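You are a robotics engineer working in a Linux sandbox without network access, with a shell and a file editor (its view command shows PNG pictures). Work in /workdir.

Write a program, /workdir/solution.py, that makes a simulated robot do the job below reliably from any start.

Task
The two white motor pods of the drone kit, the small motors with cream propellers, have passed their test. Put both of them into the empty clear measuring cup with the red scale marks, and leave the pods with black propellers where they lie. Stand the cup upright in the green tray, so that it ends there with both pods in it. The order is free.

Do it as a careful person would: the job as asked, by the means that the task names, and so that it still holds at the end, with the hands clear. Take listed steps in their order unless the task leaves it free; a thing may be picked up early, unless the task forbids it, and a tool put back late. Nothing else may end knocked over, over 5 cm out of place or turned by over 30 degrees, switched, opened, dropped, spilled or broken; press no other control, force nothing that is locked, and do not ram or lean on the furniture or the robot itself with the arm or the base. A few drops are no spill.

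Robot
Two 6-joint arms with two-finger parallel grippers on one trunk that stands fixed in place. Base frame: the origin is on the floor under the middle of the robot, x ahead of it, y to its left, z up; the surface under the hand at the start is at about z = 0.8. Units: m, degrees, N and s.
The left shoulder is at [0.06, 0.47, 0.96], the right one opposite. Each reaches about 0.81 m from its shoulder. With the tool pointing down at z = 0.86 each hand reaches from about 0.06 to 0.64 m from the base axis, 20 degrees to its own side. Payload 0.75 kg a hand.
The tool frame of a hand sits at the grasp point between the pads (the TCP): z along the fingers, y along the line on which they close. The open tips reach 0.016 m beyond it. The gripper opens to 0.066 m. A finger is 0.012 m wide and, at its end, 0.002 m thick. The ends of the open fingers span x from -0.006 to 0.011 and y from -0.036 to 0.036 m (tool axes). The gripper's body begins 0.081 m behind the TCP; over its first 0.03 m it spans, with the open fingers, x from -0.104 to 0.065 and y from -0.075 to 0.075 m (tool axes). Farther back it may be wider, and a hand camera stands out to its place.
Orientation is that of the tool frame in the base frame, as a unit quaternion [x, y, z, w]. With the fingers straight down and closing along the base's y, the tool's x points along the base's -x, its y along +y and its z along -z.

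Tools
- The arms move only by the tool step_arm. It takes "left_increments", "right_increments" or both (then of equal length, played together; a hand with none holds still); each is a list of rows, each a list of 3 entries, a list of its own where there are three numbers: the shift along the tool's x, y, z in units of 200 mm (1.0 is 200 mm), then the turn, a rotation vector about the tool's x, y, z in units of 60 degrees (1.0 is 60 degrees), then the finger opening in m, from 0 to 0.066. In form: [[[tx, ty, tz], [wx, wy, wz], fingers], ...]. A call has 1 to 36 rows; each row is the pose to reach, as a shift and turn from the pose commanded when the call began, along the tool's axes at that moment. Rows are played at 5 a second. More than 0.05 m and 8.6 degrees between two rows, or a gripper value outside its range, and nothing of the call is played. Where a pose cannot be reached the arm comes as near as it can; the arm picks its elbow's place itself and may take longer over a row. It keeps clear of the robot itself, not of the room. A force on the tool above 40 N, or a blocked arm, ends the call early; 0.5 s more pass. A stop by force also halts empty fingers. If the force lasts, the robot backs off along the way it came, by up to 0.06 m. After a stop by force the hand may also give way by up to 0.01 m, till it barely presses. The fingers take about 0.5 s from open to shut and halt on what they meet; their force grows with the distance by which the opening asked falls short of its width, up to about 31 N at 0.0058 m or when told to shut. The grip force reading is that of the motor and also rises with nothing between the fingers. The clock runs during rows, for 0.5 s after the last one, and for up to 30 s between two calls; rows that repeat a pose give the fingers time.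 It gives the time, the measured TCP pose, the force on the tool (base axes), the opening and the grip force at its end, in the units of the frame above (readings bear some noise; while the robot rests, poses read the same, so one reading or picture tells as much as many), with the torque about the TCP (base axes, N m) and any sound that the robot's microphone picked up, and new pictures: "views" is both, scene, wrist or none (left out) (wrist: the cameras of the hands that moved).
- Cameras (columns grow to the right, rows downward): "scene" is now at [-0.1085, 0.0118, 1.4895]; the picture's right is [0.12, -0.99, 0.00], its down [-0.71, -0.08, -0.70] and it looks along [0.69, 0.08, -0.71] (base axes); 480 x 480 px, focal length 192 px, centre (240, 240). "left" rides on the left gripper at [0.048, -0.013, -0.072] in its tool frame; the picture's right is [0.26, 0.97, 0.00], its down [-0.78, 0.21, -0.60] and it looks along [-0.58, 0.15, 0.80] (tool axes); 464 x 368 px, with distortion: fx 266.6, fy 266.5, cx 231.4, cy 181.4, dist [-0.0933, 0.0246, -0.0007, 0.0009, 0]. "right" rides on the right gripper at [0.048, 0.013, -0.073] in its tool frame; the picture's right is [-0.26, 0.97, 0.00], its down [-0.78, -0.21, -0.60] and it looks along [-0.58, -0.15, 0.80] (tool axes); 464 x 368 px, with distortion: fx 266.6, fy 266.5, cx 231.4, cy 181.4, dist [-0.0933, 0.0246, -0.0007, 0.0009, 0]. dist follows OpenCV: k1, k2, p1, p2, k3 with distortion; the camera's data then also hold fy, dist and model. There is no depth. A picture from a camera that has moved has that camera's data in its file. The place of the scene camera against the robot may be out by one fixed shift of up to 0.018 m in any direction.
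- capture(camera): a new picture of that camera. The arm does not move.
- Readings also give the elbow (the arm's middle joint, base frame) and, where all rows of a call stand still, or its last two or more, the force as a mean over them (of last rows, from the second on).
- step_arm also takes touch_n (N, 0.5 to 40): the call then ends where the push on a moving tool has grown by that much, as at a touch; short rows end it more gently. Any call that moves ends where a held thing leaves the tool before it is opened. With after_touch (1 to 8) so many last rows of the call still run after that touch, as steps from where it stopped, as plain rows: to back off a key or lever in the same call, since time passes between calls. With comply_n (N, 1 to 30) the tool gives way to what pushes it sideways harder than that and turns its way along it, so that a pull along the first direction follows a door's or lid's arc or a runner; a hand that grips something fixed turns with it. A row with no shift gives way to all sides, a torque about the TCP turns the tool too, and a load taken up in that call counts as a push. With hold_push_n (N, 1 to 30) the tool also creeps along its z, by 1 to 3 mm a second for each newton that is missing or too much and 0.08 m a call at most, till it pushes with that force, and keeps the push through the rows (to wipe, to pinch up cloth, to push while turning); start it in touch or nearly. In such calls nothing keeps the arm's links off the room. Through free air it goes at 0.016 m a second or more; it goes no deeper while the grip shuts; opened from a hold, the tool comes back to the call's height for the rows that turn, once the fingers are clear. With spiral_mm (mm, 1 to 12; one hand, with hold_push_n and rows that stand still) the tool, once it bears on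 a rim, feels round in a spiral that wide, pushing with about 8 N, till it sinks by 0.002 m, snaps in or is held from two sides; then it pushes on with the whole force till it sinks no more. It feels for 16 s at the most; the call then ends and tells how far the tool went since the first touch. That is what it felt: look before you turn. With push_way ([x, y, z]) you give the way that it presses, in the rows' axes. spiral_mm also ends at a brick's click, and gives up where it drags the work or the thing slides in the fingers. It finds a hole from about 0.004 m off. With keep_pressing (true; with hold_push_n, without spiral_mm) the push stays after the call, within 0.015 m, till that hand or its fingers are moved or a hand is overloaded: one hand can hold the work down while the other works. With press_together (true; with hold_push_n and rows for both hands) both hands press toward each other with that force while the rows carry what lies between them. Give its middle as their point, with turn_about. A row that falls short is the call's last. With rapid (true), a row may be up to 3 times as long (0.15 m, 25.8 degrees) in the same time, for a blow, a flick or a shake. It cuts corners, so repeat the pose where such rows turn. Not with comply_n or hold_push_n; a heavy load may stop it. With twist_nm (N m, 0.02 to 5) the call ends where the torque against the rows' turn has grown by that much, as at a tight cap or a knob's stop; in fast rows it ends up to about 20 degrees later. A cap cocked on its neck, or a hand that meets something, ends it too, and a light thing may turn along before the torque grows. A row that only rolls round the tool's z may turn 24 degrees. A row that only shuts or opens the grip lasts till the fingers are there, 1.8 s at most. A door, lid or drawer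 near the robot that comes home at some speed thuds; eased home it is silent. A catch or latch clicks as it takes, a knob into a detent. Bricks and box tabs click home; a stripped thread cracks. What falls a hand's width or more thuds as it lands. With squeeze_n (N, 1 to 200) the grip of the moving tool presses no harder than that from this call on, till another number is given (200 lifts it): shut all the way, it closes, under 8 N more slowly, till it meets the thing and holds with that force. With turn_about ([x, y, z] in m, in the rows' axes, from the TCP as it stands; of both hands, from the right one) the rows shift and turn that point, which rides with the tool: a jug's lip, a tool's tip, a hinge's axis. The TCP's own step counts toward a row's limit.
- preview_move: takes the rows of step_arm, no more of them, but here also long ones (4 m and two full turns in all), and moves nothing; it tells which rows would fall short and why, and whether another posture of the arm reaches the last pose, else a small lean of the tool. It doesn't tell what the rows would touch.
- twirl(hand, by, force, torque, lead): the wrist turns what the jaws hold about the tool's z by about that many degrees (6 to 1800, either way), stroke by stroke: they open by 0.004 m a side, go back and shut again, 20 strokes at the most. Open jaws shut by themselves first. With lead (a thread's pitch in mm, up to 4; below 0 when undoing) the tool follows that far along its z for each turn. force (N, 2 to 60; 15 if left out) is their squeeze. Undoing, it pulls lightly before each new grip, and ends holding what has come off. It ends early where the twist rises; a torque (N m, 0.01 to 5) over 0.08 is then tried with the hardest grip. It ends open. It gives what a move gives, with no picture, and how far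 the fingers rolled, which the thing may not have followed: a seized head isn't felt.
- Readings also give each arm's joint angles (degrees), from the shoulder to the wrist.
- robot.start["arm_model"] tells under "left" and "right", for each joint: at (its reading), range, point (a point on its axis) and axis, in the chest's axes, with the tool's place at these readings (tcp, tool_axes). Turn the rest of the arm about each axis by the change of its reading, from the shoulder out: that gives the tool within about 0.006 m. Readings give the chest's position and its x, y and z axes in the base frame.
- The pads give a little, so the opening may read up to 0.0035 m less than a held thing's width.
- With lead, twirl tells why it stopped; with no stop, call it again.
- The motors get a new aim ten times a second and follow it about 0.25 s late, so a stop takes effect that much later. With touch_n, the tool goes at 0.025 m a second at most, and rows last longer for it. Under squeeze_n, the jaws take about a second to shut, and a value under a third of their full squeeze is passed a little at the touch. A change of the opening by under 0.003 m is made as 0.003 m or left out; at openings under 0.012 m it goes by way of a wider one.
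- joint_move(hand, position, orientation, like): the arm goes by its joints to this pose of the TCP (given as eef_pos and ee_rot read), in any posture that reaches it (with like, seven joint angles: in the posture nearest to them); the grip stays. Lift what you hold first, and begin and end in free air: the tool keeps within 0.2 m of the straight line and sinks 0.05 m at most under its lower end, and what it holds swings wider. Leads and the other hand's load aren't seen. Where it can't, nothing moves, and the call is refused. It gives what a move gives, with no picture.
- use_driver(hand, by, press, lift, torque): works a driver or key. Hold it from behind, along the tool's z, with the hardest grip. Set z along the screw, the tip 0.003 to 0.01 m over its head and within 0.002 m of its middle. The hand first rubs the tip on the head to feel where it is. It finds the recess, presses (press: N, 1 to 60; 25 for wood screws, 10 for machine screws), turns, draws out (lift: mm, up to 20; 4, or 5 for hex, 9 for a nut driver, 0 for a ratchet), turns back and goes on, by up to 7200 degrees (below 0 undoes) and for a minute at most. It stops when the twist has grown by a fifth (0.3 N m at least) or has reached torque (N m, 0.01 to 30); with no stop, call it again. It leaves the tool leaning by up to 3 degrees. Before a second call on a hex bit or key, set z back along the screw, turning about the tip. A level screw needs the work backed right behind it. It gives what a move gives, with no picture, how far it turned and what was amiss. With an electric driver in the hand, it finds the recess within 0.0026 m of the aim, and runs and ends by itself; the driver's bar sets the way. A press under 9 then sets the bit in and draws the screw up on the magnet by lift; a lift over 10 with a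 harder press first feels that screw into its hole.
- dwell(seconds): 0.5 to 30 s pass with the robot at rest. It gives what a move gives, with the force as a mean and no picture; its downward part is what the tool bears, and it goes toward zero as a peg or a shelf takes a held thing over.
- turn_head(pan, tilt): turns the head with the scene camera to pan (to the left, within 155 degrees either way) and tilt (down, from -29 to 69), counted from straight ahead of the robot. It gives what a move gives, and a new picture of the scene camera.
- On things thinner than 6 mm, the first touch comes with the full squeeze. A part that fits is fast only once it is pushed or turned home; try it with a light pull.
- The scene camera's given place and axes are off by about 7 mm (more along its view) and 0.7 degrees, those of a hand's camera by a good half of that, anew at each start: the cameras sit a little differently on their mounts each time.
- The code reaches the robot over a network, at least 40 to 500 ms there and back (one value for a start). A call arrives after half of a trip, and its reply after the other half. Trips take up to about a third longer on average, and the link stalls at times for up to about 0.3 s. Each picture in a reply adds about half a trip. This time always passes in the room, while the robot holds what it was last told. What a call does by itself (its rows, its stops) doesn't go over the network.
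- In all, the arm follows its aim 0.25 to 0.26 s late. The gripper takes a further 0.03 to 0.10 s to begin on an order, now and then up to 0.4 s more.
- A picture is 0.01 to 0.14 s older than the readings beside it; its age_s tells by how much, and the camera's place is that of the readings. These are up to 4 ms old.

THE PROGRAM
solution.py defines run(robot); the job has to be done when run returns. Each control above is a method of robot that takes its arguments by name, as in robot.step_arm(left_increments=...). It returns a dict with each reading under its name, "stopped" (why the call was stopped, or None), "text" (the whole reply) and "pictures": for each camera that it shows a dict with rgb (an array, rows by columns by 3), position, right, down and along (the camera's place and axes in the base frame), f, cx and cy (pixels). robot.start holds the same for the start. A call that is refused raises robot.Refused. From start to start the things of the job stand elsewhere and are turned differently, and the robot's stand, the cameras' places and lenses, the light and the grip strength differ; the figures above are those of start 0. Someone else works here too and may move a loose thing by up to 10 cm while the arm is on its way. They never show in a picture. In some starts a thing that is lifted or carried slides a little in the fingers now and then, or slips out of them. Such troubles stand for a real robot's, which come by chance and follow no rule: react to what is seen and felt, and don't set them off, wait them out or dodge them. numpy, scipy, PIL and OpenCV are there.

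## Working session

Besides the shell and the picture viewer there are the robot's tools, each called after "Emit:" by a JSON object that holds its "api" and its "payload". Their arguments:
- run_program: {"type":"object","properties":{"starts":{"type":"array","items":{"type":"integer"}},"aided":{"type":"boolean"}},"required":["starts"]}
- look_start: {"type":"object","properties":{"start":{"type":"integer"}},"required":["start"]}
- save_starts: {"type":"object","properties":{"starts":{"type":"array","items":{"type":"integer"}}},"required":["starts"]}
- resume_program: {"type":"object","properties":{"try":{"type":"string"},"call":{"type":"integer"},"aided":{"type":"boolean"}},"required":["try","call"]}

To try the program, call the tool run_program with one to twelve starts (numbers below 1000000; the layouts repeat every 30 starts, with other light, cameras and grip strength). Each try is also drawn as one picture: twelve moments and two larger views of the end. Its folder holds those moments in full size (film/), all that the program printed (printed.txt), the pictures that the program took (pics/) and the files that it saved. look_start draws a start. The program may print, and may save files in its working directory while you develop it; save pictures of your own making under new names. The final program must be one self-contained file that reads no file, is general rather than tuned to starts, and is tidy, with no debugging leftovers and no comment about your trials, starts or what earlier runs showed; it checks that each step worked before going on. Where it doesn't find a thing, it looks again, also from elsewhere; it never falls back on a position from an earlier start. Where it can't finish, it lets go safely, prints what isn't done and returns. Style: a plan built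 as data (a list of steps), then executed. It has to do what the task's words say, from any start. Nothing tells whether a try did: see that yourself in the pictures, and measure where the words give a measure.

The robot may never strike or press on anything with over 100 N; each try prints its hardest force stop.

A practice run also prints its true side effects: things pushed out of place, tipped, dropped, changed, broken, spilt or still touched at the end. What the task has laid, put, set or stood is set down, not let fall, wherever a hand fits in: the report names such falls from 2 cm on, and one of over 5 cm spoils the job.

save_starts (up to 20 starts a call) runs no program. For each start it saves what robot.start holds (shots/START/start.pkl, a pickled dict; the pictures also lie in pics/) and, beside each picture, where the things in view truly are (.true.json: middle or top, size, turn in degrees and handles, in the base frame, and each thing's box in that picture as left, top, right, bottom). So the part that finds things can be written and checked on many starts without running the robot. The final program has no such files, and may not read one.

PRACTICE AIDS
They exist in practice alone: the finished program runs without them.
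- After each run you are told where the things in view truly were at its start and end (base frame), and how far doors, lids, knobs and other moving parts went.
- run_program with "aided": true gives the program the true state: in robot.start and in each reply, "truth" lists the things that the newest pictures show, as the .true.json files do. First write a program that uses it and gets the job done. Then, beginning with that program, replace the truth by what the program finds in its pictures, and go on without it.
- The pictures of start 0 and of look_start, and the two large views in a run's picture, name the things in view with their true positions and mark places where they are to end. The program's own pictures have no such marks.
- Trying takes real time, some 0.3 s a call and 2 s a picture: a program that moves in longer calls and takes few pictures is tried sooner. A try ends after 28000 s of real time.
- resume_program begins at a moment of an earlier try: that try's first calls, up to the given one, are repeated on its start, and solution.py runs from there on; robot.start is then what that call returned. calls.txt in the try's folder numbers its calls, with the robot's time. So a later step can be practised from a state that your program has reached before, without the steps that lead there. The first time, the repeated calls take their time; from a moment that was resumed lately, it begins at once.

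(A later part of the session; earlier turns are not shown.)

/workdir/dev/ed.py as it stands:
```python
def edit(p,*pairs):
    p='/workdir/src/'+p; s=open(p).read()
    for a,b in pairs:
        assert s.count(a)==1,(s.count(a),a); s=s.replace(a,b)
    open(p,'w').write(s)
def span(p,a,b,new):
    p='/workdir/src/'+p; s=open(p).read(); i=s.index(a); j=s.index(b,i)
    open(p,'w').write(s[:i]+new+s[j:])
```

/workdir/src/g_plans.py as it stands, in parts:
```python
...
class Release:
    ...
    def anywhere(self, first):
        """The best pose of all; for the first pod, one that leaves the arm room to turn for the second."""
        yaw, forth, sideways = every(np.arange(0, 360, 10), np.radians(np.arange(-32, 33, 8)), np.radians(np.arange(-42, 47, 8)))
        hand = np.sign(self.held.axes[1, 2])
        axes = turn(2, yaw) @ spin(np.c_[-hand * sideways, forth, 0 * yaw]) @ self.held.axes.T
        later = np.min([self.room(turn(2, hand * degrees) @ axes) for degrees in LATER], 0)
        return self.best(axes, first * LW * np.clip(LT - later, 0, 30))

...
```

```bash
cd /workdir; cat src/h_job.py
```

```text
# ---------------------------------------------------------------- the job

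SURVEY = np.array([[20, 12, 85, 0, 53, -150], [35, -10, 110, 0, 70, -50], [50, -15, 118, 0, 65, 60],
                   [60, -18, 119, 0, 48, 150], [55, -3, 104, 0, 49, 150], [75, 19, 79, 0, 42, 150],
                   [62, 19, 79, 0, 42, 150], [48, 19, 79, 0, 42, 150], [32, 19, 79, 0, 42, 150]], float)
BENCH_MIDDLE, BENCH_HALF = np.array([0.5, 0.1]), 0.36
ON_THE_BENCH, IN_THE_CUP = (0.0, 0.062), (0.03, 0.13)
CLEAR_CUP, LEAST_CUP, LEAST_EXPECTED_CUP, LEAST_TRAY = 0.5, 0.34, 0.25, 0.55
LEAST_PINCH, LEAST_CUP_GRIP = 0.001, 0.04
IN_PASSING, AT_A_GLANCE = 1, 2


def note(*values):
    pass


class Job:
    """What is known of the bench, and the actions that the plan is made of. None stands for: to be looked at."""

    def __init__(self, robot):
        self.arm, self.other_arm = Arm(robot, "left"), Arm(robot, "right")
        self.eye, self.overview, self.surveys, self.overview_searched = self.arm.eye, None, 0, False
        self.cup, self.cup_hint, self.cup_doubt, self.cup_misses = None, None, 0, 0
        self.tray, self.tray_hint, self.tray_doubt = None, None, False
        self.loose, self.contents, self.unseen, self.pod_hints = [], [], [], []
        self.held, self.poised, self.taken_at = None, False, None
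        self.carry, self.cup_width = None, None
        self.withdrawn = False

    # What holds at present

    def arm_aside(self):
        return self.other_arm.q[0] < 8

    def surveyed(self):
        return self.overview is not None

    def cup_known(self):
        return self.cup is not None

    def pods_known(self):
        return sum(pod.white for pod in self.loose + self.contents) + (self.held is not None) >= 2

    def is_in(self, pod):
        middles = pod.at(np.array([POD_MIDDLE, POD_BALANCE])) - self.cup.place
        return middles[:, 2].max() < CUP_HEIGHT - 0.002 and np.hypot(*middles[:, :2].T).max() < CUP_FOOT

    def loaded(self, count):
        return sum(pod.white and self.is_in(pod) for pod in self.contents) >= count

    def picked(self, count):
        return self.held is not None or self.loaded(count)

    def brought(self, count):
        return self.poised or self.loaded(count)

    def tray_known(self):
        return self.tray is not None

    def cup_stood(self):
        """A cup that is moved out of the tray while a pod is on its way gets that pod first."""
        return self.tray.spare(self.cup.place) > -0.003 or self.held is not None

    def cup_taken(self):
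        return self.carry is not None or self.cup_stood()

    # Looking

    def visit(self, postures):
        """A picture from each of these postures."""
        views = []
        for q in postures:
            self.arm.travel(q)
            views.append(self.arm.hide_load(self.arm.look(learn=True)))
        self.eye.calibrate()
        return views

    def get_clear(self):
        self.arm.rise()
        if self.held is None:
            self.arm.opening = WIDE_OPEN

    def look_around(self, target, distance, slant, count):
        self.get_clear()
        return self.visit(self.arm.tour(target, distance, slant, count))

    def make_room(self):
        self.other_arm.travel(np.r_[5.0, self.other_arm.q[1:]])

    def survey(self):
        self.get_clear()
        postures = SURVEY + (0, -9, 6)[self.surveys % 3] * np.eye(6)[0]
        self.overview = self.visit(postures[:4]) + self.visit(postures[4:])
        self.surveys, self.overview_searched = self.surveys + 1, False

    def floor_at(self, place):
        return TABLE + TRAY_FLOOR * (self.tray_hint is not None and self.tray_hint.spare(place) > -0.01)

    def shift_cup(self, place):
        """Take the cup, and the pods with it, to be at this place now."""
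        for pod in self.contents + self.unseen:
            pod.place = pod.place + place - self.cup_hint
        if self.cup_hint is not None and np.linalg.norm(place - self.cup_hint) > 0.004:
            self.cup_doubt, self.tray = 0, None
        self.cup_hint = place

    def inspect_cup(self):
        if self.cup_hint is None or self.cup_misses:
            sighted = locate_cup(self.overview, BENCH_MIDDLE - [0.1, 0], 0.32)
            if self.cup_hint is None or sighted.score > CLEAR_CUP:
                self.shift_cup(sighted.place)
        near, floor = self.cup_hint, self.floor_at(self.cup_hint)
        distance, slant = ((0.2, 45), (0.16, 55), (0.24, 35))[self.cup_misses % 3]
        views = self.look_around(near + 0.05 * UP, distance, slant, 5)
        cup, lately = locate_cup(views, near, 0.13, floor), locate_cup(views[-2:], near, 0.13, floor)
        note("cup", cup.place, cup.score, "lately", lately.place, lately.score)
        if lately.score > CLEAR_CUP and np.linalg.norm(lately.place - cup.place) > 0.004:
            cup, views = lately, None
        elif cup.score < CLEAR_CUP and self.contents + self.unseen:
            cup = self.cup_by_contents(views, near, floor) or cup
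        if cup.score < (LEAST_CUP if np.linalg.norm(cup.place - near) > 0.006 else LEAST_EXPECTED_CUP):
            self.cup_misses, self.overview = self.cup_misses + 1, None
            raise Trouble("the cup is not to be seen")
        self.cup_misses = 0
        self.shift_cup(cup.place)
        if views is None or np.linalg.norm(cup.place - near) > 0.04:
            raise Trouble("the cup has been moved")
        if self.contents + self.unseen:
            self.find_contents(views, cup)
        self.cup = cup

    def cup_by_contents(self, views, near, floor):
        """Against some backgrounds the cup hardly shows, but the pods that it holds aloft do."""
        expected = self.contents + self.unseen
        pods = recognise_pods(views, expected)
        if pods:
            shifts = [min((pod.place - other.place for other in expected), key=np.linalg.norm) for pod in pods]
            cup = locate_cup(views, near + np.mean(shifts, 0), 0.003, floor)
        else:
            pods = detect_pods(views, near, 0.12, (0.05, 0.13), [], len(expected))
            middles = [pod.at(POD_MIDDLE) for pod in pods if pod.at(POD_MIDDLE)[2] > TABLE + 0.045]
            cup = locate_cup(views, np.mean(middles, 0), 0.012, floor) if middles else None
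        note("cup by pods", cup and cup.place, cup and cup.score, pods)
        return cup and Cup(cup.place, CLEAR_CUP)

    def find_contents(self, views, cup):
        expected = self.contents + self.unseen
        for distance in (0.16, 0.2, None):
            found = recognise_pods(views, expected)
            found += detect_pods(views, cup.place, 0.07, IN_THE_CUP, found, len(expected) - len(found))
            found = [pod for pod in found if np.linalg.norm((pod.at(POD_BALANCE) - cup.place)[:2]) < 0.05
                     and pod.at(POD_BALANCE)[2] > TABLE + 0.03]
            note("contents", found)
            if len(found) == len(expected) or distance is None:
                break
            views = views + self.look_around(cup.place + 0.075 * UP, distance, 55, 4)
        expected.sort(key=lambda pod: min((np.linalg.norm(pod.place - other.place) for other in found), default=0))
        self.contents, self.unseen = found, expected[len(found):]
        if self.unseen:
            self.pod_hints.append(np.r_[cup.place[:2], TABLE + 0.02])

    def find_pods(self):
        if not self.pod_hints and self.overview_searched:
            self.overview = self.cup = None
            raise Trouble("a white pod is not to be seen")
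        if not self.pod_hints:
            self.pod_hints, self.overview_searched = likely_pod_spots(self.overview, BENCH_MIDDLE, BENCH_HALF)[:3], True
        spot, views = self.pod_hints.pop(0), []
        for distance in (0.21, 0.26):
            views += self.look_around(spot, distance, 50, 6)
            away = [pod for pod in self.loose if np.abs(pod.at(POD_MIDDLE) - spot)[:2].max() > 0.1]
            found = recognise_pods(views, [pod for pod in self.loose if pod not in away])
            found += detect_pods(views, spot, 0.12, ON_THE_BENCH, self.contents + found)
            note("pods at", spot, found)
            self.loose = found + [pod for pod in away if not any(pod.overlaps(other) for other in found)]
            if self.pods_known():
                self.pod_hints, self.unseen = [], []
                return

    def find_tray(self):
        near = self.tray_hint or locate_tray(self.overview, BENCH_MIDDLE - [0.1, 0.1], 0.32)
        tray = locate_tray(self.look_around(near.place + 0.05 * UP, 0.24, 40, 3), near.place, 0.13)
        note("tray", tray.place, tray.yaw, tray.score)
        if tray.score < LEAST_TRAY:
            self.tray_hint = self.overview = None
            raise Trouble("the green tray is not to be seen")
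        self.tray_doubt &= bool(np.linalg.norm(tray.place - near.place) < 0.008)
        self.tray = self.tray_hint = tray

    def confirm_cup(self, view, care):
        """Check that the cup stands where it stood. A doubt calls for a better look, which settles doubts of its kind."""
        evidence = self.cup.shows(self.arm.hide_load(view).hide(balls_of(self.contents)))
        note("confirm", evidence, care)
        if evidence < 0.66 and care > self.cup_doubt:
            self.cup, self.cup_doubt = self.cup if care == IN_PASSING else None, care
            raise Trouble("the cup may have been moved")

    def glance_at_cup(self, bound_for):
        """Look down at the cup from close by the posture that the arm is bound for."""
        self.get_clear()
        q, _, strain = self.arm.outlooks(self.cup.place + 0.04 * UP, 0.19, 50)
        self.arm.travel(q[np.argmin(strain + 0.01 * np.abs(q - bound_for).max(1))], 0.025)
        return self.arm.look()

    # The pods

    def obstacles(self, apart=()):
        things = self.loose + self.contents + [self.cup, self.tray_hint]
        return balls_of(thing for thing in things if thing is not None and thing not in apart)

    def lose_track(self, pod):
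        """Forget where a pod lies, so that it is looked for again."""
        if pod in self.contents:
            self.cup = None
        else:
            self.loose.remove(pod)
            self.pod_hints = [np.r_[pod.at(POD_MIDDLE)[:2], TABLE + 0.02]]

    def choose_pod(self):
        """A pod that has not gone right into the cup, else the nearest white one that can be taken."""
        if all(self.is_in(pod) for pod in self.contents):
            pods = sorted((pod for pod in self.loose if pod.white), key=lambda pod: pod.place[0])
        else:
            pods = [max(self.contents, key=lambda pod: pod.at(POD_MIDDLE)[2])]
        for least_gap in (0.0005, -0.003):
            for pod in pods:
                if pinch := plan_pinch(self.arm, pod, self.obstacles([pod]), least_gap):
                    return pod, pinch
        self.lose_track(pods[0])
        raise Trouble("no way to reach a pod's guard")

    def pick_pod(self):
        arm = self.arm
        pod, (place, axes) = self.choose_pod()
        ready = place - STAND_OFF * axes[:, 2]
        arm.rise()
        arm.opening = PINCH_OPENING
        arm.travel(self.eye.joints_for(ready + 0.06 * UP, axes))
        arm.slide((ready, axes))
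        arm.settle((ready, axes))
        view, pinched = arm.look(), place + TIP * axes[:, 2]
        again = pod.copy().fit([view], (3, 2, 1), pod.keep_near(0.002))
        shift = np.cross(again.at((pinched - pod.place) @ pod.axes) - pinched, unit(pinched - view.place))
        note("ready", again, "shift", np.linalg.norm(shift), again.shows([view], *again.parts()))
        if again.score < 0.12 or np.linalg.norm(shift) > 0.005:
            self.lose_track(pod)
            raise Trouble("a pod has been moved")
        arm.slide((place - 0.008 * axes[:, 2], axes), 0.005)
        arm.slide((place, axes), 0.004)
        arm.settle((place, axes))
        arm.grip(0.0, 8, squeeze_n=200)
        note("shut", arm.width)
        if not 0.0012 < arm.width < 0.006:
            arm.let_go(PINCH_OPENING)
            arm.slide((ready, axes), 0.005)
            self.lose_track(pod)
            raise Trouble("the fingers missed a pod's guard")
        way = plan_lift(pod, self.obstacles([pod]))
        (self.contents if pod in self.contents else self.loose).remove(pod)
        self.taken_at, self.held = arm.pose, Pinched(pod.carried(undone(arm.pose)))
        arm.load, arm.least_width = self.held.balls(), LEAST_PINCH
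        arm.slide((place + 0.045 * way, axes), 0.005)
        arm.rise()
        self.follow_held(arm.look())

    def follow_held(self, view):
        """See how the pod now sits in the fingers, and tell how far it has slid."""
        before = self.held.copy()
        self.held.follow(self.eye.from_tool(view))
        self.arm.load = self.held.balls()
        note("held", self.held.carried(self.arm.pose), "was", before.carried(self.arm.pose), self.held.score, self.arm.width)
        return np.linalg.norm(self.arm.load - before.balls(), axis=1).max()

    def held_shows(self):
        """Whether the latest look found the pod in the fingers; if they read shut, it has to show twice as well."""
        return self.held.score > LEAST_HELD * (1 if self.arm.width > LEAST_PINCH else 2)

    def release_planner(self):
        return Release(self.arm, self.held, self.cup, self.contents, self.obstacles([self.cup] + self.contents))

    def above_cup(self, place, axes):
        """The pose straight above this one at which the held pod clears the cup and what is in it."""
        top = balls_of([self.cup] + self.contents)[:, 2].max() - TABLE
        return place + (top + 0.012 - self.arm.load_height(place, axes)) * UP, axes

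    def bring_pod(self):
        place, axes = self.release_planner().anywhere(not self.contents)
        view = self.glance_at_cup(self.eye.joints_for(*self.above_cup(place, axes)))
        slid = self.follow_held(view)
        if not self.held_shows():
            raise Slipped("the pod does not show in the fingers")
        self.confirm_cup(view, AT_A_GLANCE)
        if slid > 0.003:
            place, axes = self.release_planner().anywhere(not self.contents)
        place, axes = self.above_cup(place, axes)
        self.arm.travel(self.eye.joints_for(place + 0.02 * UP, axes), 0.025)
        self.arm.slide((place, axes))
        self.poised = True

    def check_pod_and_cup(self):
        view = self.arm.look()
        slid = self.follow_held(view)
        self.confirm_cup(view, IN_PASSING)
        return slid

    def put_pod(self):
        arm, self.poised = self.arm, False
        self.check_pod_and_cup()
        place, axes = self.release_planner().near(arm.pose[1], 4)
        arm.slide(self.above_cup(place, axes))
        arm.settle(self.above_cup(place, axes))
        for above in (0.03, 0.012):
            arm.slide((place + above * UP, axes), 0.005)
        if self.check_pod_and_cup() > 0.003:
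            arm.slide(self.above_cup(place, axes))
            self.poised = True
            raise Trouble("the pod has slid in the fingers")
        arm.slide((place + 0.001 * UP, axes), 0.003)
        arm.settle((place + 0.001 * UP, axes), tries=2)
        note("release", self.held.carried(arm.pose))
        self.contents.append(self.held.carried(arm.pose))
        self.held, self.cup, self.cup_doubt = None, None, 0
        self.leave_pod((place, axes))

    def leave_pod(self, pose):
        self.arm.let_go(RELEASE_OPENING)
        self.arm.slide((pose[0] - 0.025 * pose[1][:, 2], pose[1]), 0.004)
        self.arm.slide((pose[0] - 0.04 * pose[1][:, 2] + 0.07 * UP, pose[1]), 0.015)

    def expect_pod_below(self):
        """The held pod has left the fingers here: have it looked for on the bench, and in the cup if that is near."""
        pod, self.held = self.held.carried(self.arm.pose), None
        self.pod_hints = [np.r_[pod.at(POD_MIDDLE)[:2], TABLE + 0.02]]
        if np.linalg.norm((pod.at(POD_MIDDLE) - self.cup_hint)[:2]) < 0.08:
            self.unseen, self.cup = self.unseen + [pod], None

    def put_pod_back(self):
        arm, (place, axes) = self.arm, self.taken_at
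        arm.least_width = None
        arm.rise()
        arm.travel(self.eye.joints_for(place + 0.08 * UP, axes), 0.025)
        arm.slide((place + 0.012 * UP, axes), 0.005)
        self.expect_pod_below()
        self.leave_pod((place + 0.012 * UP, axes))

    # The cup

    def take_cup(self):
        arm = self.arm
        goal, obstacles = self.tray.place + TRAY_FLOOR * UP, self.obstacles([self.cup] + self.contents)
        (place, axes), end = plan_carry(arm, self.cup, goal, self.contents, obstacles, self.tray.balls())
        ready = place - 0.06 * axes[:, 2]
        self.confirm_cup(self.glance_at_cup(self.eye.joints_for(ready + 0.07 * UP, axes)), AT_A_GLANCE)
        arm.travel(self.eye.joints_for(ready + 0.07 * UP, axes))
        arm.slide((ready, axes))
        arm.settle((ready, axes))
        self.confirm_cup(arm.look(), IN_PASSING)
        arm.slide((place - 0.02 * axes[:, 2], axes), 0.006)
        arm.slide((place, axes), 0.005)
        arm.settle((place, axes))
        arm.grip(0.0, 9, squeeze_n=25)
        note("shut on cup", arm.width, arm.squeeze)
        if not 0.046 < arm.width < 0.06:
            self.cup = None
            self.leave_cup()
            raise Trouble("the fingers missed the cup")
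        arm.least_width, self.cup_width, self.carry, self.taken_at = LEAST_CUP_GRIP, arm.width, end, (place, axes)

    def carried_pods(self, pose):
        """The pods in the held cup when the tool has this pose."""
        return [pod.carried(undone(self.taken_at)).carried(pose) for pod in self.contents]

    def expect_cup_at(self, pose):
        """The held cup leaves the fingers with the tool at this pose: have it and the tray looked at again."""
        self.contents = self.carried_pods(pose)
        self.cup_hint = pose[0] + pose[1] @ ((self.cup.place - self.taken_at[0]) @ self.taken_at[1])
        self.cup, self.cup_doubt, self.tray, self.carry = None, 0, None, None

    def leave_cup(self):
        place, axes = self.arm.pose
        self.arm.let_go(WIDE_OPEN)
        self.arm.slide((place - 0.06 * axes[:, 2], axes), 0.006)
        self.arm.rise()

    def cup_sunk(self):
        """How far the held cup has slid down, going by how far its taper has pushed the fingers apart."""
        return max(self.arm.width - self.cup_width, 0.0) / 2 * CUP_HEIGHT / (CUP_RIM - CUP_FOOT)

    def carry_cup_over(self, pose):
        """Carry the cup at a height that clears the tray's wall, and make sure of that height shortly before the end."""
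        arm, height = self.arm, self.taken_at[0][2] + CUP_LIFT
        way = np.linalg.norm((pose[0] - arm.pose[0])[:2])
        for place, axes in zip(*between(arm.pose, pose, [1 - 0.11 / way, 1.0] if way > 0.15 else [1.0])):
            for _ in range(3):
                if arm.pose[0][2] < height + self.cup_sunk() - 0.006:
                    arm.slide((np.r_[arm.pose[0][:2], height + self.cup_sunk()], arm.pose[1]), 0.006)
            over = np.r_[place[:2], height + self.cup_sunk()], axes
            arm.slide(over, 0.012)
        arm.settle(over, 0.003, 2)

    def lower_cup(self, pose):
        """Bring the cup down to where it stands with the tool at this pose, and tell how far it has stayed above that."""
        for above, step in ((0.008, 0.005), (-0.001, 0.003)):
            self.arm.slide((pose[0] + (above + self.cup_sunk()) * UP, pose[1]), step, free=False)
        note("lowered", self.arm.pose[0][2] - pose[0][2], "sunk", self.cup_sunk())
        return self.arm.pose[0][2] - pose[0][2] - self.cup_sunk()

    def release_cup(self, pose):
        self.expect_cup_at(pose)
        self.leave_cup()

    def stand_cup_in_tray(self):
        self.carry_cup_over(self.carry)
        evidence = self.tray.shows(self.arm.look().hide(balls_of(self.carried_pods(self.arm.pose))))
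        note("tray below", evidence)
        if evidence < 0.6 and not self.tray_doubt:
            self.tray_doubt = True
            self.put_back()
            raise Trouble("the tray may have been moved")
        if self.lower_cup(self.carry) > 0.6 * TRAY_HEIGHT:
            self.put_back()
            raise Trouble("the cup has not come down to the tray's floor")
        self.release_cup(self.carry)

    # Ending, and mishaps

    def withdraw(self):
        self.arm.rise()
        self.arm.travel(SURVEY[0] * [1, 1, 1, 1, 1, 0])
        self.withdrawn = True

    def put_back(self):
        """Set down whatever the hand holds where it was taken."""
        if self.carry is not None:
            self.carry_cup_over(self.taken_at)
            self.lower_cup(self.taken_at)
            self.release_cup(self.taken_at)
        elif self.held is not None:
            self.put_pod_back()

    def recover(self):
        """Take stock when the load may have slipped out. A pod can hang on although the fingers read shut."""
        arm, (place, axes) = self.arm, self.arm.pose
        if self.carry is not None:
            self.release_cup((np.r_[place[:2], self.taken_at[0][2]], axes))
        elif self.held is not None:
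            self.follow_held(arm.look())
            if not self.held_shows() and arm.width > LEAST_PINCH:
                self.put_pod_back()
            elif not self.held_shows():
                self.expect_pod_below()
                arm.let_go(RELEASE_OPENING)

    def attempt(self, purpose, action):
        """Do an action; if it fails, say why and leave things so that the plan can go on."""
        try:
            action(self)
        except self.arm.robot.Refused as refusal:
            print(f"Trying to {purpose}: a move was refused ({refusal}).")
            self.arm.adrift = True
        except Trouble as trouble:
            print(f"Trying to {purpose}: {trouble}.")
            if isinstance(trouble, Slipped):
                self.attempt("take stock", Job.recover)


# Each step: what it is for, how to tell that this holds, what to do otherwise, and how often that may be tried.
PLAN = [
    ("move the right arm aside", Job.arm_aside, Job.make_room, 3),
    ("look over the bench", Job.surveyed, Job.survey, 6),
    ("find the cup and see what is in it", Job.cup_known, Job.inspect_cup, 40),
    ("find the green tray", Job.tray_known, Job.find_tray, 14),
    ("take hold of the cup", Job.cup_taken, Job.take_cup, 12),
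    ("stand the cup in the tray", Job.cup_stood, Job.stand_cup_in_tray, 8),
    ("find both white pods", Job.pods_known, Job.find_pods, 16),
    ("pick up a white pod", lambda job: job.picked(1), Job.pick_pod, 10),
    ("bring it over the cup", lambda job: job.brought(1), Job.bring_pod, 20),
    ("put it into the cup", lambda job: job.loaded(1), Job.put_pod, 20),
    ("pick up the other white pod", lambda job: job.picked(2), Job.pick_pod, 12),
    ("bring that one over the cup", lambda job: job.brought(2), Job.bring_pod, 24),
    ("put it into the cup as well", lambda job: job.loaded(2), Job.put_pod, 24),
    ("take the hand away", lambda job: job.withdrawn, Job.withdraw, 3),
]


def run(robot):
    """Do the first step of the plan whose result does not hold, again and again, till all of them hold."""
    job, tries = Job(robot), [0] * len(PLAN)
    while (number := next((n for n, step in enumerate(PLAN) if not step[1](job)), None)) is not None:
        purpose, _, action, most = PLAN[number]
        if tries[number] == most:
            job.attempt("put down what is held", Job.put_back)
            job.attempt("take the hand away", Job.withdraw)
            print(f"Not done: could not {purpose}, nor do the steps after that.")
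            return
        tries[number] += 1
        note("STEP", purpose)
        job.attempt(purpose, action)
    print("Both white pods are in the cup, and the cup stands in the tray.")
```

```bash
cd /workdir/dev; python - <<'E'
from ed import *
edit('g_plans.py',("for degrees in LATER]","for degrees in (-75, -45)]"),("first * LW * np.clip(LT - later, 0, 30)","first * 0.3 * np.clip(14 - later, 0, 30)"))
E
./mk.sh dbg.py; cp -r ../src /tmp/src_v7; python -c "import ast;ast.parse(open('/workdir/solution.py').read())"; cat lg2.sh; cat dbg.py; cat xlib.py | head -60
```

```text
#!/bin/sh
# key lines only
for r in "$@"; do echo "== $r"; grep -E "^[0-9]+ t[0-9]+ (cup|confirm|tray|lowered|shut on cup|release)|## moved|STOPPED|SHORT|PRINT|TRUE|FAULT|Error|mid \[" ../runs/$r/out.txt | grep -v " held " | sed -E -e 's/<W hub.* s ([0-9.]+) mid (\[[^]]*\]).*up (\[[^]]*\])>/pod \1 \2/' -e 's/ t[0-9]+//' -e 's/lately \[[^]]*\]/l/' -e 's/([0-9]\.[0-9]{3})[0-9]+/\1/g' -e 's/## moved ([0-9]+) measuring cup \[[^]]*\]/MV\1/' -e 's/TRUE cup \[[^]]*\]/T/' -e 's/\.0([],])/\1/g' -e 's/\. / /g' -e 's/PRINT Trying to/!!/' -e 's/STOPPED ([0-9]+) (.{25}).*/STOP\1/' -e 's/\[-?[0-9]{3}, -?[0-9]+, -?[0-9]+\],? ?//g' -e 's/confirm/cf/' | tr '\n' '|' | sed 's/  */ /g'; echo; done
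import time,traceback
_run=run; STATE={}
def _fmt(v):
    if isinstance(v,Pod):
        j=STATE['job']; c=j.cup_hint if j.cup_hint is not None else np.zeros(3)
        s='<%s hub %s z %s b %.0f s %.2f'%('W' if v.white else 'b',v.place.round(4),v.axes[:,2].round(2),v.blade,v.score)
        if np.linalg.norm((v.place-c)[:2])<.06: s+=' mid %s com %s up %s'%(((v.at(POD_MIDDLE)-c)*1000).round(),((v.at(POD_BALANCE)-c)*1000).round(),v.axes[2].round(2))
        return s+'>'
    if isinstance(v,list): return ''.join('\n      '+_fmt(x) for x in v) if v and isinstance(v[0],Pod) else str([_fmt(x) for x in v])
    if isinstance(v,float): return '%.4g'%v
    return str(v)
NOTES=[]
def _plain(v): return [_plain(x) for x in v] if isinstance(v,list) else dict(v.__dict__) if isinstance(v,(Pod,Cup,Tray)) else v
def note(*values):
    NOTES.append((STATE['spy'].n,_plain(list(values))))
    spy=STATE['spy']; PRINT(spy.n,'t%.0f'%spy.last['t'],*[_fmt(v) for v in values])
    if values[0] in ('release','contents','shut','shut on cup'):
        c=next((t for t in spy.truth if t['name']=='measuring cup'),None)
        if c: PRINT('      TRUE cup',c['centre'],c.get('tilt'),[((np.array(t['centre'])-c['centre']+[0,0,.04])*1000).round().tolist() for t in spy.truth if 'white clock' in t['name']])
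    if values[0] in ('release','held','ready') and spy.truth:
        j=STATE['job']; c=next((t for t in spy.truth if t['name']=='measuring cup'),None); pod=values[1]
        P=[t for t in spy.truth if t['name']=='propeller']
        if c and P and j.cup is not None:
            off=j.cup.place+[0,0,.04]-c['centre']; p=min(P,key=lambda t:np.linalg.norm(t['centre']+off-pod.place)); T=j.arm.pose[1]
            PRINT('      hub err(tool)',((p['centre']+off-pod.place)@T*1000).round(1),'axis err',np.degrees(np.cross(pod.axes[:,2],unit(p['axis']))@T).round(1),'q',j.arm.q.round())
_init=Job.__init__
def _spy_init(self,robot): STATE['job']=self; _init(self,robot)
Job.__init__=_spy_init
_print=print
def print(*a,**k):
    _print(*a,**k)
    if 'file' not in k: PRINT('PRINT',*a)
_add=Eye.add
def _spy_add(self,*a,**k):
    v=_add(self,*a,**k); v.call=STATE['spy'].n; v.truth=STATE['spy'].truth; return v
Eye.add=_spy_add
def run(robot):
    spy=STATE['spy']=Spy(robot); pickle.dump(dict(robot.start),open('start.pkl','wb')); t=time.process_time()
    try: _run(spy)
    except Exception: PRINT(traceback.format_exc()); _print('CRASH')
    finally:
        PRINT('end',spy.n,spy.last['t'],'cpu',time.process_time()-t,STATE['job'].eye.errors); save(); e=STATE['job'].eye
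        pickle.dump(dict(errors=e.errors,poses={v.call:(v.place,v.axes) for v in e.views},notes=NOTES),open('eye.pkl','wb'))

import pickle
LOG=[]
def PRINT(*a):
    with open('out.txt','a') as f: print(*a,file=f)
np.set_printoptions(suppress=True,linewidth=200,precision=4)
class Spy:
    def __init__(s,robot): s.r=robot; s.start=robot.start; s.Refused=robot.Refused; s.last=robot.start; s.n=0; s.where={}; s.truth=robot.start.get('truth',[])
    def __getattr__(s,name):
        f=getattr(s.r,name)
        def g(**kw):
            r=f(**kw); s.n+=1; LOG.append((name,dict(r),kw))
            if 'left_eef_pos' in r: s.last=r
            if r.get('stopped'): PRINT('STOPPED',s.n,r['stopped'][:90],r.get('left_grip_width'),np.round(r.get('left_joint angles',[])))
            for k in r:
                if 'sound' in k or 'heard' in k or 'micro' in k: PRINT('SOUND',s.n,k,r[k])
            if 'out of reach' in r.get('text','') or 'short' in r.get('text',''): PRINT('SHORT',s.n,[l for l in r['text'].split('\n') if 'short' in l or 'reach' in l])
            if r.get('truth'):
                s.truth=r['truth']
                for t in s.truth:
                    if t['name'] in ('measuring cup','pass tray'):
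                        o=s.where.get(t['name']); s.where[t['name']]=t['centre']
                        if o and np.abs(np.subtract(o,t['centre'])).max()>.0025: PRINT('   ## moved',s.n,t['name'],o,t['centre'],t.get('tilt'))
            return r
        return g
def save(): pickle.dump(LOG,open('log.pkl','wb'))
def tell(spy,names=('white','measuring cup','propeller')):
    for t in spy.truth:
        if any(n in t['name'] for n in names): PRINT('   ',{k:v for k,v in t.items() if k in('name','centre','size','yaw','tilt','axis','now','foot_top_z')})
def rep(tag,arm,pose=None):
    h=arm.pose; r=arm.robot.last
    PRINT(arm.robot.n,tag,h[0],'' if pose is None else ('err',((h[0]-pose[0])*1000).round(1),round(float(angle_between(h[1],pose[1])),1)),'w',arm.width,arm.squeeze,'F',r[arm.side+'_ft_force'],'q',arm.q.round(0))
```

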